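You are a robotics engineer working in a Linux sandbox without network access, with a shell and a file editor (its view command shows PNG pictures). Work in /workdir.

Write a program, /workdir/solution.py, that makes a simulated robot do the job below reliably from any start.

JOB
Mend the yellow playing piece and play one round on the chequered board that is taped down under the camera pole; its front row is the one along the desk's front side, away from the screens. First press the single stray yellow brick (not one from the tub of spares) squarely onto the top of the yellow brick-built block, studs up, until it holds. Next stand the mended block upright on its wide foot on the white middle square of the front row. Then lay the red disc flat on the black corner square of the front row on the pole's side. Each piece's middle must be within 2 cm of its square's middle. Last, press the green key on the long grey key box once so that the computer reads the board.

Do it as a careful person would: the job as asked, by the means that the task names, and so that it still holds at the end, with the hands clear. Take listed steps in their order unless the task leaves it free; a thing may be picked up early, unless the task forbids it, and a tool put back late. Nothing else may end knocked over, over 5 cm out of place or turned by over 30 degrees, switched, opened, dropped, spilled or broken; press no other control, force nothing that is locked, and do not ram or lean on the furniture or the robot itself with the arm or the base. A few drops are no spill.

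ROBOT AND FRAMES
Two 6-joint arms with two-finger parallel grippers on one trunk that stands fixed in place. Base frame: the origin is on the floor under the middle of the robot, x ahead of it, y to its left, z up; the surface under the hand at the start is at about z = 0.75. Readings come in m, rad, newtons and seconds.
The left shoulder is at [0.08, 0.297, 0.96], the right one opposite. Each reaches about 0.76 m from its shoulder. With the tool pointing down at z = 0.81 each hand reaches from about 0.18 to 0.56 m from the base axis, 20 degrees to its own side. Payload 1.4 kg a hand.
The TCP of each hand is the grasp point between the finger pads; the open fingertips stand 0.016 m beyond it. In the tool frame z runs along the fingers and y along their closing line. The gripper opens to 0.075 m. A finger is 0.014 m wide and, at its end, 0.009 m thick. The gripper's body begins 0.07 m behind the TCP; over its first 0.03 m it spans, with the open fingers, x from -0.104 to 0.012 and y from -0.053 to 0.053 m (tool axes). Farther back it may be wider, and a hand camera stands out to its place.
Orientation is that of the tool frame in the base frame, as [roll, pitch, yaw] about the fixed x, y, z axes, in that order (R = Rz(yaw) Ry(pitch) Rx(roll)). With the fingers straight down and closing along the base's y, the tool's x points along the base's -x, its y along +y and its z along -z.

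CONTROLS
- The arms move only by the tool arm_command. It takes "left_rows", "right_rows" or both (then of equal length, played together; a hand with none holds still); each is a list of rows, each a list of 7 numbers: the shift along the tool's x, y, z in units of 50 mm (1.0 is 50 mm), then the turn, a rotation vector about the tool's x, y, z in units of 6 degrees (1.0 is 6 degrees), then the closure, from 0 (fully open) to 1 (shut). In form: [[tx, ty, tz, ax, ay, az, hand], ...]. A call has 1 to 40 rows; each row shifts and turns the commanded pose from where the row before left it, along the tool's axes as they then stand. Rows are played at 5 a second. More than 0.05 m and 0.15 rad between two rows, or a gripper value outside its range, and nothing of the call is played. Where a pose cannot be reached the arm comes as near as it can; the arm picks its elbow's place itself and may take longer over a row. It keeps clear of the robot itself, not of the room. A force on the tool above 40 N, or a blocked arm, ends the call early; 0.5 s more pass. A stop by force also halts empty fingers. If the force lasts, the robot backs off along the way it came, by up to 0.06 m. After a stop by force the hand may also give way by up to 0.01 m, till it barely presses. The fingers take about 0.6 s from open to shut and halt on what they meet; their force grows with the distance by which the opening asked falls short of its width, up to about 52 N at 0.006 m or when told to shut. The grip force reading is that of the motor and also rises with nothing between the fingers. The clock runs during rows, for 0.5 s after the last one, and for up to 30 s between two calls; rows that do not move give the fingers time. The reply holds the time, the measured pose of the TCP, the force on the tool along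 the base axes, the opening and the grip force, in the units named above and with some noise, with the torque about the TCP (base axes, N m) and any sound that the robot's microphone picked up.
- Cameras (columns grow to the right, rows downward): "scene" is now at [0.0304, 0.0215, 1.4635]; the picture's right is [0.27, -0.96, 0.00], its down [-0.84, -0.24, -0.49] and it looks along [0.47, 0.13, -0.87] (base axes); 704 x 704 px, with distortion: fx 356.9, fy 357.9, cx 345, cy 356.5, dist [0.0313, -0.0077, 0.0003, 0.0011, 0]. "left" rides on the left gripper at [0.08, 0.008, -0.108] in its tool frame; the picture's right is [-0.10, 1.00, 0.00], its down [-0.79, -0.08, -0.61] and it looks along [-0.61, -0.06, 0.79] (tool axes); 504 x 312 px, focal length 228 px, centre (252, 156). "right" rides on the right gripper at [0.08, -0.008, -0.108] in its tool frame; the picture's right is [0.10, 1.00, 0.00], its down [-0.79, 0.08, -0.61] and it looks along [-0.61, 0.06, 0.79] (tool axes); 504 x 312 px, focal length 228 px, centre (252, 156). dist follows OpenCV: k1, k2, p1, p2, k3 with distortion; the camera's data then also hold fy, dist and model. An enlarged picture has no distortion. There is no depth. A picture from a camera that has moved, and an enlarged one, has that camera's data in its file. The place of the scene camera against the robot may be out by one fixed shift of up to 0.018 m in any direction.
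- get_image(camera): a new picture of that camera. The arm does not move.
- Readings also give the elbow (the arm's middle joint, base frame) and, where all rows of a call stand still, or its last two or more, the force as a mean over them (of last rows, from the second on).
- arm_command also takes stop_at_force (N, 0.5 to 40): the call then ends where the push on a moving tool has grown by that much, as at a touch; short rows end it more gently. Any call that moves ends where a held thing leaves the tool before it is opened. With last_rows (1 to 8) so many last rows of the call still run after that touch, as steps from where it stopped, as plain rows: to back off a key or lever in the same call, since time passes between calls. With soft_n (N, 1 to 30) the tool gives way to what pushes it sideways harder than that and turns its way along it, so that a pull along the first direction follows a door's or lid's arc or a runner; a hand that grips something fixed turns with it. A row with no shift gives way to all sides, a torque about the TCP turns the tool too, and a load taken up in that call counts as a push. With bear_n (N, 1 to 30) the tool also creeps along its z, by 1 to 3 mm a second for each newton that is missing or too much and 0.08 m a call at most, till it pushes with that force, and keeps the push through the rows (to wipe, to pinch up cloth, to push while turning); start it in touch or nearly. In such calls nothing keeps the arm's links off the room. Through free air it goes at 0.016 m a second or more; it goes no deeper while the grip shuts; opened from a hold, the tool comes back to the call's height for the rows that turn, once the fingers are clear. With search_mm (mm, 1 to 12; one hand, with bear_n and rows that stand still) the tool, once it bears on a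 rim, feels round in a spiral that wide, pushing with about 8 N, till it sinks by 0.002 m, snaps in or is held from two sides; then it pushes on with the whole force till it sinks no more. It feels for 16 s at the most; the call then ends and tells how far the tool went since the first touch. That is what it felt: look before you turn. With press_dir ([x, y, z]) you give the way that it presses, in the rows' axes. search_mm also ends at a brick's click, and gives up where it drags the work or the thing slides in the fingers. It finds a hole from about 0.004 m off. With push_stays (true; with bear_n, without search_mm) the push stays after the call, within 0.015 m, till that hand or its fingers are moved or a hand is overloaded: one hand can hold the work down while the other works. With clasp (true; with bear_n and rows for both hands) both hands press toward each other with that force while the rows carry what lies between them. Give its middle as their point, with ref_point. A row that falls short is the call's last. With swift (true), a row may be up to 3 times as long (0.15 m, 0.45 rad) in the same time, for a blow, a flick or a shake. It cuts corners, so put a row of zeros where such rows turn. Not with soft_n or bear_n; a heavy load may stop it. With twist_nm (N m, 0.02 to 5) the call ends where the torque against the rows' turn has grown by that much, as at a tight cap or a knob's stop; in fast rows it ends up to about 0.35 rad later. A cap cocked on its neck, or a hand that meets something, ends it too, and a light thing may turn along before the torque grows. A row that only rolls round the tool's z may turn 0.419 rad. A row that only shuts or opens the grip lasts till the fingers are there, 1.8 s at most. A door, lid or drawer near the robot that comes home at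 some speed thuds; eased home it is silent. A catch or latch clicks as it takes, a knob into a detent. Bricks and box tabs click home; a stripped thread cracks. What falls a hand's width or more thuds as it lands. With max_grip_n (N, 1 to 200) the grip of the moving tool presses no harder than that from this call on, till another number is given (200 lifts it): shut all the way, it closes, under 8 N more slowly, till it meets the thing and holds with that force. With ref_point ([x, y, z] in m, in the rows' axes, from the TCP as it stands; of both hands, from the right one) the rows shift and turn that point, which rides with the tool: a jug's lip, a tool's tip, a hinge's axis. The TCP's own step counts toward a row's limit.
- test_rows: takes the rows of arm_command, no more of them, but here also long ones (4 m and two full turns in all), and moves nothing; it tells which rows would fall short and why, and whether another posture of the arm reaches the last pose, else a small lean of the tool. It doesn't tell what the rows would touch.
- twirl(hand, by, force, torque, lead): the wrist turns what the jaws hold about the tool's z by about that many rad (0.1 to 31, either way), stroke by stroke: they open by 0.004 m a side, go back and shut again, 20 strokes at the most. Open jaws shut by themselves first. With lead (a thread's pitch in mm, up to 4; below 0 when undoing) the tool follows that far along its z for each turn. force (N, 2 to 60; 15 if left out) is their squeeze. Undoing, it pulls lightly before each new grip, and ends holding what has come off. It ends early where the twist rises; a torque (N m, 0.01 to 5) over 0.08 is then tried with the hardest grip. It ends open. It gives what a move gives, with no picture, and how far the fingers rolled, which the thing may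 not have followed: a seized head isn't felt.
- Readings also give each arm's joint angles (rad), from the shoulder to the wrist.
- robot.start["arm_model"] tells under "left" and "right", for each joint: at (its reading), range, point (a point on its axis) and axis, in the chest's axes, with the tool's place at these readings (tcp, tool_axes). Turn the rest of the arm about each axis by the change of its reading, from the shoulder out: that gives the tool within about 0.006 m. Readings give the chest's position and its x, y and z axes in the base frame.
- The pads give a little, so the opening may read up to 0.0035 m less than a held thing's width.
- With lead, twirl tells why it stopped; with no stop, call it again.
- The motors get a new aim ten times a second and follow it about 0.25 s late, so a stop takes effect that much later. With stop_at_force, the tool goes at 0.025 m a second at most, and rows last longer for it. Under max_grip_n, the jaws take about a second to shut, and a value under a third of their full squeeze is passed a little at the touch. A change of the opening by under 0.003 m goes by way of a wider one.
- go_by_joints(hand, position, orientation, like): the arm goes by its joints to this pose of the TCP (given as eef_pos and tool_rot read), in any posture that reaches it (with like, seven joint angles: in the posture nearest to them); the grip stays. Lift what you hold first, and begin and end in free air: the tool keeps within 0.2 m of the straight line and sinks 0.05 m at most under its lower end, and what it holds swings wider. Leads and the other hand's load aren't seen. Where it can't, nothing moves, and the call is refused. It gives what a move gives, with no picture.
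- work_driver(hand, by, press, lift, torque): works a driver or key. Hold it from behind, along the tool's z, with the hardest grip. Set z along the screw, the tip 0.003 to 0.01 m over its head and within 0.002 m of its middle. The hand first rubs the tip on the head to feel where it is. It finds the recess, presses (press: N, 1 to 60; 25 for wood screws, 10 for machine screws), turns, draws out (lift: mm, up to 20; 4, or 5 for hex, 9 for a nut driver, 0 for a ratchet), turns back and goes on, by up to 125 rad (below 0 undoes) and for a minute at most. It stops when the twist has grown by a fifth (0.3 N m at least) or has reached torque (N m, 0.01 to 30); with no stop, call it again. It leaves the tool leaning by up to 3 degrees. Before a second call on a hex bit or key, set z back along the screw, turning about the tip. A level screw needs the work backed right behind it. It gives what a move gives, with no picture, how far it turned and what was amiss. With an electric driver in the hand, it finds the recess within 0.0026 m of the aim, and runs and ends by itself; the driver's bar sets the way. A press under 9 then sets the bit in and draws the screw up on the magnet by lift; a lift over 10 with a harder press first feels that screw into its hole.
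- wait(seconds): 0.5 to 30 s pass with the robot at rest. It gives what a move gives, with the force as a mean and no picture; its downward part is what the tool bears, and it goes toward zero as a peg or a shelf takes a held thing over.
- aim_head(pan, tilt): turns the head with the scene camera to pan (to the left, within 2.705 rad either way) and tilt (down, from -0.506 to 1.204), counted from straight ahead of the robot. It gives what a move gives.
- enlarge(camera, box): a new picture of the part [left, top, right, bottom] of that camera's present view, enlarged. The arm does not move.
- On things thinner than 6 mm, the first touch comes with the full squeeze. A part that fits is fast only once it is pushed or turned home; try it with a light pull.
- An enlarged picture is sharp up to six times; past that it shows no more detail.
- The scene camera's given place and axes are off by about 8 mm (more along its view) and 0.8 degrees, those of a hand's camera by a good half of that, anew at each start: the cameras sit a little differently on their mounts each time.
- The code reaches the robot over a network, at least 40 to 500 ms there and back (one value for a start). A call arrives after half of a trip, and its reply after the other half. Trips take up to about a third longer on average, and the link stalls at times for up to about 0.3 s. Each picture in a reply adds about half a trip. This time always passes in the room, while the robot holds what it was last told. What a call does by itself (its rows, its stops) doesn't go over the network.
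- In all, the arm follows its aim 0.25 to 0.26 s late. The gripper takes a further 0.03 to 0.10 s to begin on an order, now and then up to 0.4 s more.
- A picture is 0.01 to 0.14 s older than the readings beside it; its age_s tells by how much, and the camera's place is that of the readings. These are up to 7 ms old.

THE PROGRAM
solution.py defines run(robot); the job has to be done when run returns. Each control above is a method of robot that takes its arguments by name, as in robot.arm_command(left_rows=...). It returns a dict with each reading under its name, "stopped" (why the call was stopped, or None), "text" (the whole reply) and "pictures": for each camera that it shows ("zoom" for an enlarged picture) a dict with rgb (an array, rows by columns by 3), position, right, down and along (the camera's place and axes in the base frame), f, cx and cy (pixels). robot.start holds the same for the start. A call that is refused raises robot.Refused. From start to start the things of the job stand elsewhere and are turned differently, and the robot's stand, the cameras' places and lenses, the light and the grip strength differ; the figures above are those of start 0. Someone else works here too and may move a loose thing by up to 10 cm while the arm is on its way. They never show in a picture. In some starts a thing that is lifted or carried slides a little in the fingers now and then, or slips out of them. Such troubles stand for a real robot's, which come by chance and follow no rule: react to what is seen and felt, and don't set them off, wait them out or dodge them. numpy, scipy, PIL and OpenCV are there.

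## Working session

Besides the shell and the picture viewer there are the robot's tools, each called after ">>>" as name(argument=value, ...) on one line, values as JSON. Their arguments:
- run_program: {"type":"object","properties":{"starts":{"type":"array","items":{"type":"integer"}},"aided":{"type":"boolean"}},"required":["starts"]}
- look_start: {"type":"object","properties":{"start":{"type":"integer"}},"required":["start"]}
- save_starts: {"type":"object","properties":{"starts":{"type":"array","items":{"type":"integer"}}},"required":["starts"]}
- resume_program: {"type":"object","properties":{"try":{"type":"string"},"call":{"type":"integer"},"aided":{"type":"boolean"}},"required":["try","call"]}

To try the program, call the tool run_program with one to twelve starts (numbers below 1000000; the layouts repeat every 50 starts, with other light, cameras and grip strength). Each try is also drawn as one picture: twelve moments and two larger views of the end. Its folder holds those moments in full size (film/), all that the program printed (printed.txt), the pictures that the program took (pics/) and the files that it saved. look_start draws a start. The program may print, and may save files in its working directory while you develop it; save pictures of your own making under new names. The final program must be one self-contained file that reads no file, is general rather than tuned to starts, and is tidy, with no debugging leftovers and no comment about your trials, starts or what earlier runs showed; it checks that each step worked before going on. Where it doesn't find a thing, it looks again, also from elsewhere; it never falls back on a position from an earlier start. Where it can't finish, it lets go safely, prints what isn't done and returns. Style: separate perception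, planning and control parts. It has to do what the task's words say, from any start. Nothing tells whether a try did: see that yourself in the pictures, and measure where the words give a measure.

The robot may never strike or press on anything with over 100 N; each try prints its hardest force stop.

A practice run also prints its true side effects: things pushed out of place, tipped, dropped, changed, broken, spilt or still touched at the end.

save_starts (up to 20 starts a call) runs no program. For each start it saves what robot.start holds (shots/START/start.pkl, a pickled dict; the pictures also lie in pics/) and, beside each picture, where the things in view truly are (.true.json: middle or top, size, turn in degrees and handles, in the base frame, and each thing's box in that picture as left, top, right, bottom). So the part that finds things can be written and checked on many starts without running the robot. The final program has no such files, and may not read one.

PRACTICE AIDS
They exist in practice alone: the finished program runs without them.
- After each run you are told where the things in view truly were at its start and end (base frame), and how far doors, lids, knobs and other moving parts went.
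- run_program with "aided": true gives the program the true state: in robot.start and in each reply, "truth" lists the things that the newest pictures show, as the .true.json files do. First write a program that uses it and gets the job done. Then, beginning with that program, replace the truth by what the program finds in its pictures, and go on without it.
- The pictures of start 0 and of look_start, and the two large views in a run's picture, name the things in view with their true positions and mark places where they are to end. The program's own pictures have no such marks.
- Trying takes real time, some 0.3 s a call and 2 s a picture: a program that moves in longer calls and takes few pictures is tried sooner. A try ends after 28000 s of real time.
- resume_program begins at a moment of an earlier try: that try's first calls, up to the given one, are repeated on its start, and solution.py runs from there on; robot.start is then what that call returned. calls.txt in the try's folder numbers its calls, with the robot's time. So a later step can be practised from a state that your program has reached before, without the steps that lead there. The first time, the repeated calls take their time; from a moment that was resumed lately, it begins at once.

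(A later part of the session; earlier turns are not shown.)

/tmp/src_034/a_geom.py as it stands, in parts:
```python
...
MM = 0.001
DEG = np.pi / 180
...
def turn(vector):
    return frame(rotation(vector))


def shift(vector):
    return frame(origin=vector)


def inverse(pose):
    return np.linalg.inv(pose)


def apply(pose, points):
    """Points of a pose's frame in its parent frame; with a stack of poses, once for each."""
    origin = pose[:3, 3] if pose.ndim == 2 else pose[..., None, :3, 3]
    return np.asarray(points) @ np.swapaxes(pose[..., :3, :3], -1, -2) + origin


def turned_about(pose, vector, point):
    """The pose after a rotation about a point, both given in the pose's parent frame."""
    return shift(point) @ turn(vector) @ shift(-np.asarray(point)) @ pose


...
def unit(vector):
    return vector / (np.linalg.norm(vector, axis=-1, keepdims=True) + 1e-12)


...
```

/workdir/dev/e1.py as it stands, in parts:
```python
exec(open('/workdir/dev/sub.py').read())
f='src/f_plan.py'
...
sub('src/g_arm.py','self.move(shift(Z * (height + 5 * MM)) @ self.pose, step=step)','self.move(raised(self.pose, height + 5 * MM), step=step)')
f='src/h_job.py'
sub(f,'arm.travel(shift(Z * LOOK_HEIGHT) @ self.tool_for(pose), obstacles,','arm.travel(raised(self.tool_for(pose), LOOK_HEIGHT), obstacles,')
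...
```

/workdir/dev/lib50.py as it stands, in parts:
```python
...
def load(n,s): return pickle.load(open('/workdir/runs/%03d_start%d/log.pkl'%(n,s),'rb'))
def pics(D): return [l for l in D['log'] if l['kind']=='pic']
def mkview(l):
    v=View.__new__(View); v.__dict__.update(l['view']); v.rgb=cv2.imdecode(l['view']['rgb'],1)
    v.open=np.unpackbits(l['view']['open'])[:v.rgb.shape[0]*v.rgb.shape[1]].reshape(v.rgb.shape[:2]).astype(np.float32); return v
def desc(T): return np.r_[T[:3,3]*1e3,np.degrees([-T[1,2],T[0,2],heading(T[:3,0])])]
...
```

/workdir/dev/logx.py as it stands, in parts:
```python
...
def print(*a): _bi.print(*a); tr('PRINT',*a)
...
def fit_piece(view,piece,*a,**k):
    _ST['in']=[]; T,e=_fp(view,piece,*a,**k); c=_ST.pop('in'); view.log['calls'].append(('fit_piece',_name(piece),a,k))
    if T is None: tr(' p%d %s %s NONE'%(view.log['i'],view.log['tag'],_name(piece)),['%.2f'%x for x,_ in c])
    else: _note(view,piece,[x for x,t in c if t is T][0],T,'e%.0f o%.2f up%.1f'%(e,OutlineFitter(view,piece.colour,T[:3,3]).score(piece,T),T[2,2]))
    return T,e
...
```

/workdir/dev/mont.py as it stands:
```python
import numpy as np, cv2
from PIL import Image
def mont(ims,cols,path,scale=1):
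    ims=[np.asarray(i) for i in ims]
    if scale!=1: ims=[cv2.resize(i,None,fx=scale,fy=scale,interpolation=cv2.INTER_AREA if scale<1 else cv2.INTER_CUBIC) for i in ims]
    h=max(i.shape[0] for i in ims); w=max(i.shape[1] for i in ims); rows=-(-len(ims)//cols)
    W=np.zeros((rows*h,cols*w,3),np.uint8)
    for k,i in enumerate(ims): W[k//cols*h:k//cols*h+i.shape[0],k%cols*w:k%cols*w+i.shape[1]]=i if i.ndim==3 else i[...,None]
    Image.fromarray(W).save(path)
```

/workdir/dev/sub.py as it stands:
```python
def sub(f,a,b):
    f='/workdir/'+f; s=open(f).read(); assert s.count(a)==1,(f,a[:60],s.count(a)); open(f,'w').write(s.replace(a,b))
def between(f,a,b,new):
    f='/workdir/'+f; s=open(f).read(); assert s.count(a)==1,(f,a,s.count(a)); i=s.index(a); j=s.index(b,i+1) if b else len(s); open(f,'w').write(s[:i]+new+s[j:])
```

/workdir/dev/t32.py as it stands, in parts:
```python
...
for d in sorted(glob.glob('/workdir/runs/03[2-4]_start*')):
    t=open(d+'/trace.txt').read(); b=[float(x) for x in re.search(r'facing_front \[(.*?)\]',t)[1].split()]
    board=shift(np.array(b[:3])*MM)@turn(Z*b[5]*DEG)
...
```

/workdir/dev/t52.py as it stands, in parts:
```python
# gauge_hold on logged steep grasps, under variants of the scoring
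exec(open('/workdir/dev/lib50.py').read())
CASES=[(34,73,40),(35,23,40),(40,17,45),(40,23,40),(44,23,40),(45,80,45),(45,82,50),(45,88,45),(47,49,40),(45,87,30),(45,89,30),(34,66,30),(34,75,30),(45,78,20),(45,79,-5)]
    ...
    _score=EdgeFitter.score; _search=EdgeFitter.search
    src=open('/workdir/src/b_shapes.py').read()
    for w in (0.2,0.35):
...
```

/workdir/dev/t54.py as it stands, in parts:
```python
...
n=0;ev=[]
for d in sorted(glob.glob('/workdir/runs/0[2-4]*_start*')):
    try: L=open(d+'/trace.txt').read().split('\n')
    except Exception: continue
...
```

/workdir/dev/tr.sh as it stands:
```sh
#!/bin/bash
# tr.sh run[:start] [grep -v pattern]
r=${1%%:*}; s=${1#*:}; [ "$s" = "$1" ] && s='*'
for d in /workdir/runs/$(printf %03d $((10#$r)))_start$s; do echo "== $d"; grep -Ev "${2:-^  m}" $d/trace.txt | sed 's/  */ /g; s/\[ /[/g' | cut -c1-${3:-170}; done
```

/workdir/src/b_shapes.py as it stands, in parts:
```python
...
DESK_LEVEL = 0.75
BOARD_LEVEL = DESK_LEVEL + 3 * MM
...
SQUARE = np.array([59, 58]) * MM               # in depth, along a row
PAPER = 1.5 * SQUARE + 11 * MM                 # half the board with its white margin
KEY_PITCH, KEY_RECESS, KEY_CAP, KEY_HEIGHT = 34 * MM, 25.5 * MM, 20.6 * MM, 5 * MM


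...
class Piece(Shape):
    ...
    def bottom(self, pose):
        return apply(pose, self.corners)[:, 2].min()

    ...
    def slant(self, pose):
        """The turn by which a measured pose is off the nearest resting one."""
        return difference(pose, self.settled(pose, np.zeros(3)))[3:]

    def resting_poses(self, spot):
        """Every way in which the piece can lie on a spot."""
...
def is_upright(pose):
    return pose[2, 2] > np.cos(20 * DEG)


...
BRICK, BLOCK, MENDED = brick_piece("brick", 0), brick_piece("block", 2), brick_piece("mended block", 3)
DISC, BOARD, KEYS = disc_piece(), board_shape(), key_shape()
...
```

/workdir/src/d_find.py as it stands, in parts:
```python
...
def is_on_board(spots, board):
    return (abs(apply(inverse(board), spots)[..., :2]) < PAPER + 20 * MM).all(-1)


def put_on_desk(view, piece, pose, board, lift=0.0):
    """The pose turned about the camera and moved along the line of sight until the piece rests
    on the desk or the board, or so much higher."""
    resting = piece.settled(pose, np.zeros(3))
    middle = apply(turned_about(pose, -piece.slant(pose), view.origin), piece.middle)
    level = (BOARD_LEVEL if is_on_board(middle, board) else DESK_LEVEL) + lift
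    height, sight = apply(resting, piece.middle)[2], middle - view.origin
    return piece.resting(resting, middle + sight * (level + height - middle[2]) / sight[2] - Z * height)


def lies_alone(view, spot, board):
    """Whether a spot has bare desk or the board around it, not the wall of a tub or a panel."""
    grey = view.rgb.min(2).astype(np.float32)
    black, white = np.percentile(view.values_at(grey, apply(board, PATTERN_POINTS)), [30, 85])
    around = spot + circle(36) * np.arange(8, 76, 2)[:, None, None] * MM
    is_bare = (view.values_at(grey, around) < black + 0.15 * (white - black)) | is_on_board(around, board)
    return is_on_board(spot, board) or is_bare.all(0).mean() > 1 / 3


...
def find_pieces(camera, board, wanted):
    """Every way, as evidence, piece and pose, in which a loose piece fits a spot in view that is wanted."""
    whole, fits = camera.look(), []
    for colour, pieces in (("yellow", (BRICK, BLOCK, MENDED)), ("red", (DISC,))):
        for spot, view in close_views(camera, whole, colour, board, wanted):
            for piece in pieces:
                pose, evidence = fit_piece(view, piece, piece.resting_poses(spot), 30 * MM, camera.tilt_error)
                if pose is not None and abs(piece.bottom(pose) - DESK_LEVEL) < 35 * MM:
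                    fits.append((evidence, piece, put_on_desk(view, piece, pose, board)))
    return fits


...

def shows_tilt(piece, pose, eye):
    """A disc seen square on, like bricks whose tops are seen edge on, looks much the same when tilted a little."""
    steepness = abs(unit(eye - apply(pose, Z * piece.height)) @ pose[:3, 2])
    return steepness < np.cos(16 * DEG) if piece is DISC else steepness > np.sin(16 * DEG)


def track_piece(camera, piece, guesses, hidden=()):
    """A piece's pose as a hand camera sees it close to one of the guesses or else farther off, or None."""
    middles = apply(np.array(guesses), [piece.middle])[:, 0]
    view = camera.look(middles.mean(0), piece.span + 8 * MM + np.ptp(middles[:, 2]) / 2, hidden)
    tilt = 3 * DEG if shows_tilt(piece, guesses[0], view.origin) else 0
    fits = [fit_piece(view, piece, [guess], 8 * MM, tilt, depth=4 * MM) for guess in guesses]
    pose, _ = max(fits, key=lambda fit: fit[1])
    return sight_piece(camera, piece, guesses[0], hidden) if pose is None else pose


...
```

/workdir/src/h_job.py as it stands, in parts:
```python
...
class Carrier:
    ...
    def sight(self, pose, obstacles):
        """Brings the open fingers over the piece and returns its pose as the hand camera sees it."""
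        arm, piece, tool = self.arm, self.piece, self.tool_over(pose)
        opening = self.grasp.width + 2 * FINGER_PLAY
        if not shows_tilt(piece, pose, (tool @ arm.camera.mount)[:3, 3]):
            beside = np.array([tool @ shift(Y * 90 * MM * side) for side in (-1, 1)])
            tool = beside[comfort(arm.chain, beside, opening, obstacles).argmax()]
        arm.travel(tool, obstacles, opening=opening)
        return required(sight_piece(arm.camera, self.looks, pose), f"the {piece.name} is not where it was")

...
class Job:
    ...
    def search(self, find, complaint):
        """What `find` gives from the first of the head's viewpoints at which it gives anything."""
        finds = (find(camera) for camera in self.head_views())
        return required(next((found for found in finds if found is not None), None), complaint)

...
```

```bash
cd /workdir; cat dev/t5.py; python3 - <<'EOF'
import json,glob,numpy as np
for s in range(50):
    T={}
    for f in glob.glob('/workdir/shots/%d/pics/*.true.json'%s):
        d=json.load(open(f))
        for t in (d if isinstance(d,list) else d['things']): T[t['name']]=t
    c=T.get('front centre square'); o=[k for k in T if k.startswith('front') and 'centre' not in k]
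    yaw=np.radians(c['yaw']+90); R=np.array([[np.cos(yaw),-np.sin(yaw)],[np.sin(yaw),np.cos(yaw)]])
    mid=np.array(c['top'][:2])+R@[0.059,0]
    out='%2d board %s yaw %3.0f %s'%(s,np.round(mid*1e3),c['yaw']+90,o[0][6:11] if o else '')
    for k in ('lower brick','top brick','disc'):
        if k in T:
            p=R.T@(np.array(T[k]['centre'][:2])-mid)*1e3
            out+=' | %s %5.0f %5.0f z%.0f t%d'%(k[:3],p[0],p[1],T[k]['centre'][2]*1e3,T[k]['tilt'])+(' yaw %.0f'%((T[k]['yaw']-c['yaw']-90)%180) if k[0]=='l' else '')
    print(out)
EOF
```

```text
exec(open('/workdir/dev/ld.py').read())
def scene(i):
    T=layout(i); c=lambda n:np.array(T[n].get('centre',T[n].get('top')),float); yaw=lambda n:turn(Z*T[n]['yaw']*DEG)
    at=lambda n,z:shift([*c(n)[:2],z])
    board=at('front centre square',BOARD_LEVEL)@yaw('front centre square')@turn(Z*np.pi/2)@shift(X*SQUARE[0])
    keys=at('read key',KEY_BOX_LEVEL)@yaw('front centre square') if 'read key' in T else board@shift([-0.039,-0.307,0.027])@turn(-Z*np.pi/2)
    return board,keys,{BRICK:at('top brick',.75)@yaw('top brick'),BLOCK:at('middle brick',.75)@yaw('middle brick'),DISC:at('disc',.75)}
def lay(i):
    S=start(i); L=Layout({s:Chain(S,s) for s in('left','right')}); L.board,L.keys,L.pieces=scene(i); L.pole=np.array([0,-0.145,0]); return L
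def show(L,t):
    if t is None: return 'NONE'
    tool=L.pieces[t.piece]@inverse(t.grasp.hold)
    return '%s %s%.2f w%.0f l%.0f'%(t.piece.name[:2],t.side[0],t.merit,t.grasp.width*1e3,np.degrees(np.arcsin(tool[2,0]))*-1)
def one(i):
    L=lay(i); o='%2d'%i; t0=time.process_time()
    for piece in (BRICK,MENDED,DISC):
        o+=' |'
        for k in range(3):
            t,final=L.next_transfer(piece)
            if not final: d=L.to_goal(piece); o+=' (%s)'%(d and '%.2f'%d.merit)
            o+=' '+show(L,t)+('' if final else ' >')
            if t is None: break
            L.tried[t.piece].append(t); L=L.after(t)
            if final: break
        if piece is BRICK: L.pieces[MENDED]=L.pieces.pop(BLOCK); L.pieces.pop(BRICK)
    return o+' t%.0f'%(time.process_time()-t0)
if __name__=='__main__':
    from multiprocessing import Pool
    with Pool(2) as p: print('\n'.join(p.map(one,[int(a) for a in sys.argv[1:]] or range(40),1)))
 0 board [538. 163.] yaw   0 right | low  -242   -46 z764 t0 yaw 129 | top  -268    67 z755 t0 | dis  -284  -132 z753 t0
 1 board [538. 163.] yaw   0 right | low  -170    -5 z764 t0 yaw 26 | top  -268    67 z755 t0 | dis  -317  -215 z753 t0
 2 board [588. 113.] yaw   0 right | top  -268    67 z755 t0 | dis  -250  -248 z753 t0
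 3 board [588. 163.] yaw   0 right | low  -324    35 z764 t0 yaw 95 | top  -268    67 z755 t0 | dis  -298  -371 z753 t0
 4 board [638. 163.] yaw   0 right | low  -316  -167 z764 t0 yaw 64 | top  -268    67 z755 t0 | dis  -252  -171 z753 t0
 5 board [638. 113.] yaw   0 right | low  -189  -109 z764 t0 yaw 41 | top  -268    67 z755 t0 | dis  -213  -183 z753 t0
 6 board [638.  63.] yaw   0 right | low  -274    19 z764 t0 yaw 55 | top  -268    67 z755 t0 | dis  -305   -93 z753 t0
 7 board [538. 113.] yaw   0 right | low  -264     6 z764 t0 yaw 59 | top  -268    67 z755 t0 | dis  -327  -159 z753 t0
 8 board [588.  63.] yaw   0 right | low  -187   -28 z764 t0 yaw 83 | top  -268    67 z755 t0 | dis  -213  -115 z753 t0
 9 board [588.  63.] yaw   0 right | low  -312  -118 z764 t0 yaw 40 | top  -268    67 z755 t0 | dis  -297  -365 z753 t0
10 board [588.  63.] yaw   0 right | low  -340   -32 z764 t0 yaw 64 | top  -268    67 z755 t0 | dis  -157  -340 z753 t0
11 board [708. -54.] yaw -45 right | low  -296   -71 z764 t0 yaw 123 | top  -268    68 z755 t0 | dis  -369  -185 z753 t0
12 board [538.  63.] yaw   0 right | low  -199   -50 z764 t0 yaw 179 | top  -268    67 z755 t0 | dis  -233  -248 z753 t0
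13 board [588.  63.] yaw   0 right | low  -361    41 z764 t0 yaw 124 | top  -268    67 z755 t0 | dis  -369  -167 z753 t0
14 board [588. 113.] yaw   0 right | low  -210    45 z764 t0 yaw 58 | top  -268    67 z755 t0 | dis  -317  -216 z753 t0
15 board [588. 113.] yaw   0 right | low  -216    14 z764 t0 yaw 119 | top  -268    67 z755 t0 | dis  -213  -268 z753 t0
16 board [588. 163.] yaw   0 right | low  -328  -140 z764 t0 yaw 58 | top  -268    67 z755 t0 | dis  -215  -263 z753 t0
17 board [588. 113.] yaw   0 right | low  -352    13 z764 t0 yaw 166 | top  -268    67 z755 t0 | dis  -234  -236 z753 t0
18 board [638. 113.] yaw   0 right | low  -346  -154 z764 t0 yaw 87 | top  -268    67 z755 t0 | dis  -185  -281 z753 t0
19 board [588.  63.] yaw   0 right | top  -268    67 z755 t0 | dis  -377  -202 z753 t0
20 board [538.  63.] yaw   0 right | low  -208  -115 z764 t0 yaw 125 | top  -268    67 z755 t0 | dis  -259  -281 z753 t0
21 board [638. 113.] yaw   0 right | low  -303   -43 z764 t0 yaw 141 | top  -268    67 z755 t0 | dis  -353  -282 z753 t0
22 board [588. 113.] yaw   0 right | low  -355   -38 z764 t0 yaw 5 | top  -268    67 z755 t0 | dis  -231  -124 z753 t0
23 board [688. 113.] yaw   0 right | low  -355    17 z764 t0 yaw 70 | top  -268    67 z755 t0 | dis  -343  -252 z753 t0
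24 board [708. -54.] yaw -45 right | low  -389    25 z764 t0 yaw 67 | top  -268    68 z755 t0 | dis  -295  -328 z753 t0
25 board [638. 113.] yaw   0 right | low  -352   -42 z764 t0 yaw 24 | top  -268    67 z755 t0 | dis  -372  -187 z753 t0
26 board [638. 163.] yaw   0 right | low  -203  -132 z764 t0 yaw 79 | top  -268    67 z755 t0 | dis  -306  -326 z753 t0
27 board [538. 163.] yaw   0 right | low  -305    46 z764 t0 yaw 106 | top  -268    67 z755 t0 | dis  -269  -180 z753 t0
28 board [588. 113.] yaw   0 right | low  -181   -90 z764 t0 yaw 81 | top  -268    67 z755 t0 | dis  -315  -277 z753 t0
29 board [588. 163.] yaw   0 right | low  -283  -114 z764 t0 yaw 113 | top  -268    67 z755 t0 | dis  -223  -218 z753 t0
30 board [588. 113.] yaw   0 right | low  -339   -86 z764 t0 yaw 37 | top  -268    67 z755 t0 | dis  -164  -163 z755 t4
31 board [638. 163.] yaw   0 right | low  -341   -88 z764 t0 yaw 165 | top  -268    67 z755 t0 | dis  -271  -130 z753 t0
32 board [708. -54.] yaw -45 right | low  -401   -35 z764 t0 yaw 15 | top  -268    68 z755 t0 | dis  -193  -116 z753 t0
33 board [588. 163.] yaw   0 right | low  -327    30 z764 t0 yaw 130 | top  -268    67 z755 t0 | dis  -334  -200 z753 t0
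34 board [588. 163.] yaw   0 right | top  -268    67 z755 t0 | dis  -254  -187 z753 t0
35 board [588. 113.] yaw   0 right | low  -218  -141 z764 t0 yaw 84 | top  -268    67 z755 t0 | dis  -327  -314 z753 t0
36 board [538. 163.] yaw   0 right | low  -175   -20 z764 t0 yaw 63 | top  -268    67 z755 t0 | dis  -272  -331 z753 t0
37 board [638. 113.] yaw   0 right | low  -303  -174 z764 t0 yaw 12 | top  -268    67 z755 t0 | dis  -204  -124 z753 t0
38 board [638.  63.] yaw   0 right | low  -400   -69 z764 t0 yaw 56 | top  -268    67 z755 t0 | dis  -323  -328 z753 t0
39 board [638. 113.] yaw   0 right | low  -362   -26 z764 t0 yaw 68 | top  -268    67 z755 t0 | dis  -237  -264 z753 t0
40 board [588. 113.] yaw   0 right | low  -176   -89 z764 t0 yaw 105 | top  -268    67 z755 t0 | dis  -274  -204 z753 t0
41 board [588. 113.] yaw   0 right | low  -244    11 z764 t0 yaw 134 | top  -268    67 z755 t0 | dis  -322  -261 z753 t0
42 board [638.  63.] yaw   0 right | low  -232  -127 z764 t0 yaw 13 | top  -268    67 z755 t0 | dis  -240  -214 z753 t0
43 board [588.  63.] yaw   0 right | low  -162   -55 z764 t0 yaw 13 | top  -268    67 z755 t0 | dis  -274  -114 z753 t0
44 board [538. 113.] yaw   0 right | low  -240  -147 z764 t0 yaw 23 | top  -268    67 z755 t0 | dis  -252  -212 z753 t0
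45 board [538. 113.] yaw   0 right | low  -325   -87 z764 t0 yaw 38 | top  -268    67 z755 t0 | dis  -246  -279 z753 t0
46 board [588. 113.] yaw   0 right | low  -285   -48 z764 t0 yaw 63 | top  -268    67 z755 t0 | dis  -215  -285 z753 t0
47 board [538. 163.] yaw   0 right | low  -152  -131 z767 t7 yaw 77 | top  -268    67 z755 t0 | dis  -190  -273 z753 t0
48 board [638. 163.] yaw   0 right | low  -354   -79 z764 t0 yaw 29 | top  -268    67 z755 t0 | dis  -274  -118 z753 t0
49 board [688. 113.] yaw   0 right | low  -381   -79 z764 t0 yaw 153 | top  -268    67 z755 t0 | dis  -336  -282 z753 t0
```

```bash
cd /workdir; cat dev/ld.py; time python3 dev/t5.py $(seq 0 49) 2>&1 | tail -52
```

```text
import sys,pickle,glob,time; sys.path.insert(0,'/workdir/dev')
exec(''.join(open(f).read() for f in sorted(glob.glob('/workdir/src/*.py'))))
from mont import mont; from lay import layout
np.set_printoptions(precision=1,suppress=True,linewidth=220)
def desc(T): return np.r_[T[:3,3]*1e3,np.degrees([-T[1,2],T[0,2],heading(T[:3,0])])]
def mmdeg(d): return np.r_[d[:3]*1e3,np.degrees(d[3:])]
def start(i): return pickle.load(open(f'/workdir/shots/{i}/start.pkl','rb'))
def runlog(n,s='*'): return pickle.load(open(sorted(glob.glob('/workdir/runs/%03d_start%s'%(n,s)))[0]+'/log.pkl','rb'))
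def mkview(l):
    v=View.__new__(View); v.__dict__.update(l['view'])
    if v.rgb.ndim<3: v.rgb=cv2.imdecode(v.rgb,1); v.open=np.unpackbits(v.open)[:v.size.prod()].reshape(v.size[::-1]).astype(np.float32)
    if not hasattr(v,'open'): v.open=np.ones(v.size[::-1],np.float32)
    return v
def pics(D): return [l for l in D['log'] if l['kind']=='pic']
def over(v,S,T,s=1.0,im=None):
    im=cv2.resize(v.rgb,None,fx=s,fy=s,interpolation=cv2.INTER_CUBIC) if im is None else im
    for u in v.project(apply(T,S.visible_edges(T,v.origin)[0])): cv2.circle(im,tuple(np.round(((u+.5)*s-.5)*16).astype(int)),8,(255,0,255),-1,cv2.LINE_AA,4)
    return im
 0 | br l1.19 w16 l0 | me l1.19 w16 l0 | di l1.11 w49 l20 t2
 1 | br l1.19 w16 l0 | me l1.19 w16 l0 | (0.47) di r0.61 w49 l-30 > di l1.11 w49 l20 t12
 2 | (None) bl l0.54 w32 l-30 > br l1.19 w32 l0 | me l1.11 w16 l20 | di l1.08 w49 l25 t7
 3 | br l1.18 w16 l0 | me l1.16 w16 l-5 | di l1.03 w49 l40 t1
 4 | br l1.19 w16 l0 | me l1.08 w16 l25 | di l1.02 w49 l40 t2
 5 | br l1.14 w16 l-5 | me l1.07 w32 l30 | di r0.95 w49 l45 t2
 6 | br l1.07 w16 l25 | me l1.06 w32 l35 | di r1.03 w49 l40 t2
 7 | br l1.12 w16 l15 | me l1.17 w16 l0 | (-0.09) di r0.61 w49 l-30 > di l1.12 w49 l-10 t10
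 8 | br l1.18 w16 l0 | me l1.09 w32 l25 | di r1.03 w49 l40 t3
 9 | br l1.18 w16 l0 | me l1.09 w16 l25 | di r1.05 w49 l35 t1
10 | br l1.15 w32 l-10 | me l1.06 w16 l35 | di r1.06 w49 l35 t2
11 | br l1.10 w32 l20 | me r0.52 w16 l50 | di r0.98 w49 l40 t4
12 | br l1.19 w16 l0 | me l1.15 w32 l-5 | di r1.10 w49 l20 t3
13 | br l1.15 w32 l-10 | me r1.00 w16 l50 | (0.28) di r0.58 w49 l-30 > di l1.07 w49 l30 t7
14 | br l1.17 w16 l0 | me l1.11 w32 l20 | di l1.08 w49 l25 t2
15 | br l1.14 w16 l10 | me l1.11 w16 l20 | di r1.05 w49 l35 t2
16 | br l1.16 w32 l-5 | me l1.13 w32 l-10 | di l1.09 w49 l20 t3
17 | br l1.15 w16 l-10 | me l1.04 w32 l40 | di l1.08 w49 l25 t2
18 | br l1.19 w32 l0 | me l1.08 w16 l30 | di r0.95 w49 l45 t1
19 | br l1.16 w16 l0 | me l1.02 w16 l20 | (0.29) di r0.58 w49 l-30 > di r1.06 w49 l35 t6
20 | br l1.16 w16 l5 | me l1.15 w32 l-5 | di r1.09 w49 l20 t2
21 | br l1.19 w16 l0 | me l1.08 w16 l30 | di r0.95 w49 l45 t1
22 | br l1.17 w32 l0 | me r1.00 w32 l45 | di r1.05 w49 l35 t3
23 | br l1.19 w16 l0 | me l1.03 w16 l40 | di l0.68 w49 l40 t12
24 | br l1.10 w32 l20 | me l0.38 w32 l50 | di r0.98 w49 l40 t3
25 | br l1.19 w32 l0 | me l1.07 w32 l30 | di r0.95 w49 l45 t1
26 | br l1.16 w16 l5 | me l1.09 w32 l25 | di l0.83 w49 l25 t2
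27 | br l0.84 w32 l-10 | me l1.15 w16 l-5 | di l1.11 w49 l20 t2
28 | br l1.18 w16 l0 | me l1.11 w32 l20 | di l1.08 w49 l25 t2
29 | br l1.20 w32 l0 | me l1.16 w32 l-5 | di l1.10 w49 l20 t3
30 | br l1.16 w32 l-5 | me r1.02 w32 l45 | di r1.05 w49 l35 t2
31 | br l1.19 w16 l0 | me l1.09 w32 l25 | di l0.85 w49 l25 t2
32 | br l1.10 w32 l20 | me r0.52 w32 l50 | di r0.99 w49 l40 t3
33 | br l1.17 w32 l-5 | me l1.15 w16 l-5 | di l1.11 w49 l20 t2
34 | (None) bl l-0.15 w32 l-30 > br l1.19 w16 l0 | me l1.16 w32 l-5 | di l1.11 w49 l20 t7
35 | br l1.16 w16 l5 | me l1.11 w32 l20 | di l1.07 w49 l25 t1
36 | br l1.19 w16 l0 | me l1.19 w32 l0 | di l1.09 w49 l20 t2
37 | br l1.18 w16 l0 | me l1.07 w32 l30 | di r0.95 w49 l45 t3
38 | br l1.15 w32 l-10 | me l1.03 w16 l40 | di r1.03 w49 l40 t2
39 | br l1.19 w16 l0 | me l1.08 w16 l30 | di r0.95 w49 l45 t2
40 | br l1.18 w32 l0 | me l1.11 w16 l20 | di l1.09 w49 l25 t3
41 | br l1.11 w16 l20 | me l1.11 w16 l20 | di l1.08 w49 l25 t2
42 | br l1.11 w32 l20 | me l1.06 w32 l35 | di r1.03 w49 l40 t2
43 | br l1.14 w16 l10 | me l1.09 w32 l25 | di l1.03 w49 l30 t2
44 | br l1.19 w16 l0 | me l1.18 w16 l0 | di l1.11 w49 l-10 t3
45 | br l1.14 w16 l-10 | (0.59) me l1.07 w16 l-20 > me l1.18 w32 l0 | di l1.09 w49 l20 t4
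46 | br l1.20 w16 l0 | me l1.11 w16 l20 | di r1.05 w49 l35 t2
47 | br l1.18 w16 l0 | me l1.18 w16 l0 | di l1.10 w49 l20 t3
48 | br l1.19 w32 l0 | me l1.08 w32 l25 | di l0.85 w49 l25 t2
49 | br l1.19 w16 l0 | me l1.04 w32 l40 | di l0.67 w49 l40 t10
real	1m28.630s
user	2m44.745s
sys	0m0.560s
```

```bash
cd /workdir; dev/tr.sh 46:47 2>/dev/null | head -5; cat runs/046_start47/printed.txt | head -30; dev/tr.sh 47:47 '^  m' 200 | head -60
```

```text
== /workdir/runs/046_start47
Setback: the block is not where it was
Setback: the mended block is not where it was
Setback: the mended block is askew in the fingers
Setback: the mended block is not where it was
Setback: the mended block is not where it was
Setback: not all of the pieces were found
Setback: not all of the pieces were found
Setback: not all of the pieces were found
Setback: not all of the pieces were found
Setback: not all of the pieces were found
Setback: not all of the pieces were found
Setback: not all of the pieces were found
Setback: not all of the pieces were found
Setback: not all of the pieces were found
Setback: not all of the pieces were found
Setback: not all of the pieces were found
Setback: not all of the pieces were found
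Setback: not all of the pieces were found
Setback: not all of the pieces were found
Setback: not all of the pieces were found
Setback: not all of the pieces were found
Setback: not all of the pieces were found
Not done: stand the block on its square; lay the disc on its square; press the green key
== /workdir/runs/047_start47
calibrate_mount [78.6 6.9 -111.7]
calibrate_mount [81.6 -6. -114. ]
 p1 find_taped_board board BOARD 0.92 [537.1 156.8 742.5 -0.2 0.4 0.7]
is_taped True
 p3 find_green_key edges KEYS 0.50 [726.4 -367.8 755. -2. -1.7 88.8]
 p4 find_green_key edges KEYS 0.85 [501.8 -147.2 780. -0.3 -0.3 -89.5]
facing_front [537.5 159.2 753. -0. 0. 0.7]
find_pole [-0. -146. -0.]
 p7 find_pieces BRICK NONE ['0.52', '0.56', '0.58', '0.59']
 p7 find_pieces e59 o0.70 up1.0 BLOCK 0.65 [387.5 27.3 746.7 0. -0. 78.9]
 p7 find_pieces e72 o0.81 up1.0 MENDED 0.57 [387.4 27. 751.1 0. -0. 78.6]
 p8 find_pieces e103 o0.92 up1.0 BRICK 0.76 [271.7 225.4 740.2 0. -0. 90.7]
 p8 find_pieces BLOCK NONE ['0.37', '0.27', '0.25', '0.26']
 p8 find_pieces MENDED NONE ['0.30', '0.34', '0.28', '0.26']
 p9 find_pieces DISC NONE []
 p10 find_pieces e74 o0.95 up1.0 DISC 0.90 [346.6 -113.4 758.9 -0. -0. -0. ]
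explain_fits brick [268.5 222.4 750. -0. -0. 90.7]; disc [350.5 -114.8 750. -0. 0. -0. ]; block [385.8 27.2 750. -0. 0. 78.9]
plan_transfer brick left m1.18 w16 hold [0. -0. -180.] goal [385.8 27.2 778.8 -0. 0. 78.9]
 p12 sight_piece e56 o0.90 up1.0 BRICK 0.66 [268.9 236.3 752.6 2.6 1.4 88. ]
 p13 track_piece e79 o0.89 up1.0 BRICK 0.70 [270. 235. 751.3 2.2 3.1 88. ]
 p14 track_piece e72 o0.90 up1.0 BRICK 0.68 [270.6 234.3 750.1 1.4 3.3 88. ]
 p15 gauge_hold edges BRICK 0.64 [265.8 235. 785.5 0.6 5.3 87.7]
 p15 gauge_hold e72 o0.91 up1.0 BRICK 0.65 [266.5 235. 785.6 0.5 2.4 89.2]
gauge_hold [2.8 -0.5 -22.3 -0. -2.3 180. ]
 p16 gauge_hold edges BRICK 0.64 [386.4 28.3 808.7 1.5 1.7 79.3]
 p16 gauge_hold BRICK NONE ['0.51', '0.46']
gauge_hold [1.5 -0.4 -20.6 -0. -1. -180. ]
 p18 sight_piece e148 o0.91 up1.0 BLOCK 0.63 [389.3 39.6 756.5 0.8 -3.5 75.1]
 p19 gauge_hold edges BRICK 0.65 [386.7 38.2 795.5 -0.3 -3.6 76.5]
 p19 gauge_hold BRICK NONE []
gauge_hold [2.8 -0. -22.2 0. -2.2 -180. ]
 p20 track_piece e150 o0.90 up1.0 BLOCK 0.63 [389.4 39. 753.8 0.8 -4. 75. ]
 p21 track_piece e126 o0.91 up1.0 BLOCK 0.62 [389.9 38.6 753.6 1.1 -4.2 75.1]
 p22 gauge_seat edges BRICK 0.63 [386.9 36.7 780.5 0. -4.6 76.8]
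 p22 gauge_seat e113 o0.90 up1.0 BLOCK 0.61 [388.4 38.7 753.6 0.3 -2.9 75.2]
gauge_seat [-0.1 -0.5 1.3 -1.7 -0.1 1.6]
 p23 gauge_hold edges BRICK 0.62 [386. 39.2 787. 0.9 -2.5 75.4]
 p23 gauge_hold BRICK NONE ['0.39']
gauge_hold [3.2 -0.4 -22.7 -0. -2.8 -180. ]
 p24 track_piece e111 o0.90 up1.0 BLOCK 0.60 [388.2 40.7 753.9 0.4 -3.3 74.5]
 p25 track_piece e118 o0.90 up1.0 BLOCK 0.62 [387.3 40.1 753.9 0.6 -3. 74.3]
 p26 gauge_seat edges BRICK 0.63 [386.5 39.6 781.2 0.8 -3.8 74.8]
 p26 gauge_seat e125 o0.89 up1.0 BLOCK 0.62 [388.3 41.6 753.8 1.1 -2.9 73.6]
gauge_seat [-0.1 -0.1 1.3 -0.9 0.1 1.3]
 p27 gauge_hold edges BRICK 0.66 [386.2 40.2 779.7 1.7 -4.1 75.1]
 p27 gauge_hold BRICK NONE []
gauge_hold [2.4 -0.1 -21.6 0. -2. -180. ]
 p28 gauge_hold edges BRICK 0.64 [384.5 42.8 790.5 2.8 -2.8 74.7]
 p28 gauge_hold BRICK NONE []
gauge_hold [2.3 -0.3 -21.4 -0. -1.9 -180. ]
 p29 track_piece e123 o0.90 up1.0 BLOCK 0.61 [384.6 45.5 755.7 1. -1. 75.7]
 p29 track_piece e118 o0.90 up1.0 BLOCK 0.61 [384.6 45.5 755.7 1. -1. 75.7]
 p30 track_piece e133 o0.89 up1.0 BLOCK 0.64 [383.2 44.3 755.2 1.2 -0.6 75.3]
 p31 track_piece e174 o0.89 up1.0 BLOCK 0.67 [383.2 44.4 755.3 0.9 -0.6 75.3]
 p32 gauge_seat edges BRICK 0.62 [382.4 42.1 781. 0.5 -0.8 75.4]
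 p32 gauge_seat e139 o0.90 up1.0 BLOCK 0.64 [382.8 44.7 755.1 0.9 -0.2 75.2]
gauge_seat [0.1 -0.5 1.3 -0.7 0.3 0.2]
 p33 gauge_hold edges BRICK 0.62 [382.2 44.6 780.2 2.9 -0. 74.7]
 p33 gauge_hold BRICK NONE []
```

```bash
cd /workdir; cat > /tmp/e2.py <<'EOF'
exec(open('/workdir/dev/sub.py').read())
sub('src/b_shapes.py','''PAPER = 1.5 * SQUARE + 11 * MM                 # half the board with its white margin
''','''PAPER = 1.5 * SQUARE + 11 * MM                 # half the board with its white margin
MAT_FRONT = 146 * MM                           # from the board's middle to the front edge of the mat under it
''')
between('src/d_find.py','def put_on_desk(','def lies_alone(','''def gap_to_mat(spots, board):
    """How far the nearest of some spots is in front of the mat, whose edge can prop a piece up on one side."""
    return -apply(inverse(board), spots)[..., 0].max() - MAT_FRONT


def put_on_desk(view, piece, pose, board, lift=0.0):
    """The pose moved along the line of sight until the piece rests on the desk or the board, or so much higher."""
    middle = apply(pose, piece.middle)
    level = (BOARD_LEVEL if is_on_board(middle, board) else DESK_LEVEL) + lift
    sight = middle - view.origin
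    return shift(sight * (level - piece.bottom(pose)) / sight[2]) @ pose


''')
sub('src/d_find.py','''            for piece in pieces:
                pose, evidence = fit_piece(view, piece, piece.resting_poses(spot), 30 * MM, camera.tilt_error)
                if pose is not None and abs(piece.bottom(pose) - DESK_LEVEL) < 35 * MM:
                    fits.append((evidence, piece, put_on_desk(view, piece, pose, board)))
''','''            may_be_propped = gap_to_mat(spot, board) < 30 * MM and not is_on_board(spot, board)
            tilt = 9 * DEG if may_be_propped else camera.tilt_error
            for piece in pieces:
                pose, evidence = fit_piece(view, piece, piece.resting_poses(spot), 30 * MM, tilt)
                if pose is not None and abs(piece.bottom(pose) - DESK_LEVEL) < 35 * MM:
                    pose = pose if may_be_propped else turned_about(pose, -piece.slant(pose), view.origin)
                    fits.append((evidence, piece, put_on_desk(view, piece, pose, board)))
''')
between('src/d_find.py','def shows_tilt(','def track_piece(','''def shows_tilt(piece, pose, eye):
    """A disc seen square on, like bricks whose tops are seen edge on, looks much the same when tilted a little."""
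    steepness = unit(eye - apply(pose, Z * piece.height)) @ pose[:3, 2]
    if piece is DISC:
        return steepness < np.cos(16 * DEG)
    return steepness > np.sin(16 * DEG) or not is_upright(pose)


''')
sub('src/h_job.py','if not shows_tilt(piece, pose, (tool @ arm.camera.mount)[:3, 3]):','if piece is DISC and not shows_tilt(piece, pose, (tool @ arm.camera.mount)[:3, 3]):')
EOF
python3 /tmp/e2.py
cat > dev/t55.py <<'EOF'
# head fits with tilt at the mat's edge, on logged first inspections
exec(open('/workdir/dev/lib50.py').read())
import time
sys.path.insert(0,'/workdir/dev'); from lay import layout
for d in sorted(glob.glob('/workdir/runs/0[2-4]*_start*')):
    s=int(d.split('start')[1])
    if s%50 not in (1,28,30,36,40,43,47,5,8): continue
    try: D=pickle.load(open(d+'/log.pkl','rb')); txt=open(d+'/trace.txt').read()
    except Exception: continue
    m=re.search(r'facing_front \[(.*?)\]',txt)
    if not m: continue
    b=np.array(m.group(1).split(),float); board=shift(b[:3]*MM)@turn(Z*b[5]*DEG)
    for l in pics(D):
        if l['cam']!='scene': break
        if l['tag']!='find_pieces' or not l['at']: continue
        spot=l['at'][0]-Z*10*MM
        if not(gap_to_mat(spot,board)<45*MM and not is_on_board(spot,board)): continue
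        v=mkview(l)
        for piece in ([DISC] if any(c[1]=='DISC' for c in l['calls']) else [BRICK,BLOCK,MENDED]):
            o=''
            for tilt in (0,9*DEG):
                t0=time.time(); T,e=fit_piece(v,piece,piece.resting_poses(spot),30*MM,tilt)
                if T is not None:
                    P=put_on_desk(v,piece,T,board); o+=' | e%.0f %s gap %.1f t%.1f'%(e,desc(P).round(1),gap_to_mat(apply(P,piece.corners),board)*1e3,time.time()-t0)
                else: o+=' | none'
            if 'gap' in o: print(d.split('/')[-1],piece.name,o)
EOF
python3 dev/t55.py
```

```text
023_start1 block  | e205 [376.8 166.9 750.   -0.   -0.   26.2] gap 3.1 t0.6 | e251 [376.8 166.7 750.2  -0.4  -0.3  26. ] gap 3.2 t1.6
023_start1 mended block  | e125 [376.8 166.9 750.   -0.   -0.   26. ] gap 3.1 t0.9 | e181 [376.1 166.4 750.9  -1.7   2.5  26. ] gap 3.4 t1.8
026_start30 disc  | e57 [428.7 -62.5 750.   -0.   -0.   -0. ] gap -6.6 t0.0 | e55 [425.8 -62.1 754.7  -1.4 -10.8  -0.5] gap -3.2 t0.1
026_start8 block  | e235 [410.3  31.2 750.   -0.   -0.   82.5] gap 23.9 t1.0 | e235 [410.3  31.1 750.   -0.2   0.   82.5] gap 23.9 t1.7
026_start8 mended block  | e116 [405.3  30.9 750.    0.    0.   82.6] gap 28.9 t1.2 | e189 [409.4  30.6 752.7  -0.3  -8.9  82.7] gap 25.0 t1.8
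029_start28 block  | e216 [410.7  19.4 750.   -0.   -0.   81.8] gap 17.2 t0.7 | e144 [410.5  20.6 750.7   2.4  -0.1  85. ] gap 18.2 t1.3
029_start28 mended block  | e141 [405.7  19.5 750.    0.    0.   82.2] gap 22.3 t0.9 | e222 [410.3  19.2 752.8   0.1  -8.9  81.3] gap 17.7 t1.7
029_start51 block  | e226 [363.7 153.8 750.   -0.   -0.   26.9] gap 3.3 t0.6 | e183 [363.8 153.7 750.5   0.1  -1.3  26.8] gap 3.3 t1.1
029_start51 mended block  | e154 [363.7 153.8 750.   -0.   -0.   26.9] gap 3.4 t0.9 | e141 [363.7 153.6 752.4   3.   -7.4  26.8] gap 3.5 t1.7
030_start36 block  | e194 [375.6 149.7 750.   -0.   -0.   64.4] gap 8.4 t0.6 | e197 [375.6 149.6 750.4  -0.   -1.   64.2] gap 8.4 t1.2
030_start36 mended block  | none | e194 [374.9 149.2 753.2   2.9  -7.7  64.7] gap 9.4 t1.5
030_start51 block  | e223 [363.7 153.7 750.   -0.   -0.   26.9] gap 3.4 t0.5 | e183 [363.8 153.5 750.5  -0.   -1.4  26.9] gap 3.3 t0.8
030_start51 mended block  | e165 [363.7 153.7 750.   -0.   -0.   26.9] gap 3.4 t0.9 | e153 [363.8 153.5 752.5   3.   -7.6  26.8] gap 3.5 t1.7
032_start28 brick  | none | e14 [401.   20.3 761.3  -7.3 -53.9  83.3] gap 40.3 t0.7
032_start28 block  | e215 [410.5  19.5 750.   -0.   -0.   81.9] gap 17.3 t0.8 | e209 [410.5  19.4 750.2  -0.2  -0.6  81.8] gap 17.2 t1.4
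032_start28 mended block  | e133 [405.5  19.5 750.    0.   -0.   82.2] gap 22.3 t0.9 | e240 [410.2  19.2 752.9   0.1  -9.1  81.2] gap 17.6 t1.7
033_start55 block  | e180 [437.6  -2.8 750.    0.    0.   41.6] gap 21.2 t0.4 | e181 [437.3  -2.7 750.3   0.2   0.7  41.6] gap 21.4 t0.5
033_start55 mended block  | none | e135 [436.4  -2.6 753.2   0.   -8.2  41.1] gap 22.6 t1.5
033_start58 brick  | none | e6 [391.3  46.4 758.4   6.1  51.2 -94.5] gap 47.5 t0.7
033_start58 block  | e225 [411.2  44.6 750.   -0.   -0.   83.3] gap 23.8 t0.9 | e225 [411.2  44.5 750.1  -0.2  -0.1  83.3] gap 23.8 t1.5
033_start58 mended block  | e132 [406.1  44.2 750.    0.    0.   83.2] gap 28.9 t0.9 | e125 [410.9  45.8 753.5   2.8  -9.5  87. ] gap 25.3 t1.7
035_start28 brick  | none | e15 [402.3  20.3 760.7  -6.8 -55.5  83.7] gap 40.1 t0.7
035_start28 block  | e217 [410.7  19.4 750.   -0.   -0.   81.9] gap 17.2 t0.8 | e205 [410.7  19.4 750.2  -0.2  -0.7  81.9] gap 17.2 t1.5
035_start28 mended block  | e126 [405.7  19.5 750.    0.    0.   82.1] gap 22.3 t1.3 | e237 [410.1  19.2 752.7   0.1  -8.6  81.8] gap 18.0 t1.8
035_start5 block  | e206 [468.2   1.3 750.    0.    0.   40.7] gap 21.2 t0.3 | e197 [468.    1.3 750.1  -0.    0.3  40.6] gap 21.3 t0.5
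035_start5 mended block  | none | e162 [466.6   1.5 753.5   0.2  -9.   40.4] gap 23.0 t1.3
035_start8 block  | e238 [410.6  31.2 750.   -0.   -0.   82.6] gap 23.8 t0.8 | e238 [410.6  31.1 750.1  -0.2  -0.1  82.6] gap 23.8 t1.5
035_start8 mended block  | e123 [405.6  30.9 750.    0.   -0.   82.7] gap 28.9 t0.9 | e222 [409.8  30.8 752.8   0.   -8.8  82.6] gap 24.8 t1.9
040_start8 block  | e240 [410.8  31.4 750.   -0.   -0.   82.5] gap 23.7 t0.7 | e240 [410.8  31.4 750.1  -0.2   0.   82.5] gap 23.7 t1.2
040_start8 mended block  | e120 [405.8  31.1 750.    0.   -0.   82.5] gap 28.7 t0.9 | e140 [409.5  32.6 753.2   2.6  -8.6  85. ] gap 25.8 t1.7
041_start1 block  | e212 [376.7 166.8 750.   -0.   -0.   26.2] gap 3.1 t0.8 | e258 [376.7 166.6 750.2  -0.5  -0.1  26. ] gap 3.2 t1.3
041_start1 mended block  | e135 [376.7 166.8 750.   -0.   -0.   26.1] gap 3.1 t1.1 | e178 [376.6 166.6 752.4   3.4  -7.7  26.1] gap 3.4 t1.8
041_start5 block  | e201 [468.2   1.4 750.    0.    0.   40.6] gap 21.1 t0.3 | e188 [468.    1.5 750.1   0.    0.4  40.6] gap 21.2 t0.5
041_start5 mended block  | none | e160 [466.9   1.6 753.7   0.2  -9.5  41.2] gap 22.7 t1.7
041_start8 block  | e242 [410.8  31.4 750.   -0.    0.   82.6] gap 23.7 t0.8 | e244 [410.7  31.3 750.1  -0.2   0.1  82.6] gap 23.8 t1.6
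041_start8 mended block  | e125 [405.8  31.  750.    0.    0.   82.6] gap 28.7 t0.9 | e139 [405.7  31.5 750.3   0.8  -0.   83. ] gap 28.9 t1.8
044_start1 block  | e212 [376.6 166.8 750.   -0.   -0.   26.1] gap 3.2 t0.3 | e258 [376.6 166.7 750.2  -0.3  -0.4  26. ] gap 3.2 t0.5
044_start1 mended block  | e136 [376.7 166.8 750.   -0.    0.   26. ] gap 3.2 t1.0 | e147 [376.  166.4 750.8  -1.4   2.4  26. ] gap 3.4 t1.7
044_start8 block  | e227 [410.6  31.4 750.   -0.   -0.   82.6] gap 23.8 t0.7 | e226 [410.5  31.3 750.1  -0.1   0.1  82.6] gap 23.8 t1.2
044_start8 mended block  | e133 [405.6  31.1 750.    0.    0.   82.6] gap 28.8 t0.9 | e212 [409.8  31.  752.8   0.1  -8.9  82.4] gap 24.7 t1.7
045_start78 block  | e186 [422.1  20.4 750.   -0.   -0.   80.8] gap 17.4 t0.8 | e186 [422.1  20.4 750.2  -0.2  -0.4  80.7] gap 17.3 t1.4
045_start78 mended block  | e109 [416.9  20.3 750.    0.   -0.   80.7] gap 22.5 t0.9 | e172 [422.   20.5 754.6   2.5 -12.5  81.4] gap 17.9 t1.7
045_start80 disc  | e64 [413.8 -49.4 750.   -0.   -0.   -0. ] gap -6.5 t0.0 | e59 [411.2 -49.  755.1  -1.4 -12.    0.2] gap -3.4 t0.1
045_start86 block  | e205 [375.6 142.7 750.   -0.   -0.   63.4] gap 8.1 t0.5 | e207 [375.5 142.6 750.2   0.   -0.4  63.4] gap 8.1 t0.8
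045_start86 mended block  | none | e204 [374.9 142.4 753.    2.8  -7.   63.7] gap 9.0 t1.4
047_start47 block  | e59 [385.8  27.2 750.    0.   -0.   78.9] gap -11.5 t0.8 | e231 [388.6  26.9 752.5  -0.5  -7.8  77.9] gap -14.3 t1.4
047_start47 mended block  | e72 [388.   27.  750.    0.   -0.   78.6] gap -13.7 t0.9 | e94 [385.5  27.1 752.8   0.6  -8.3  78.4] gap -11.1 t1.8
```

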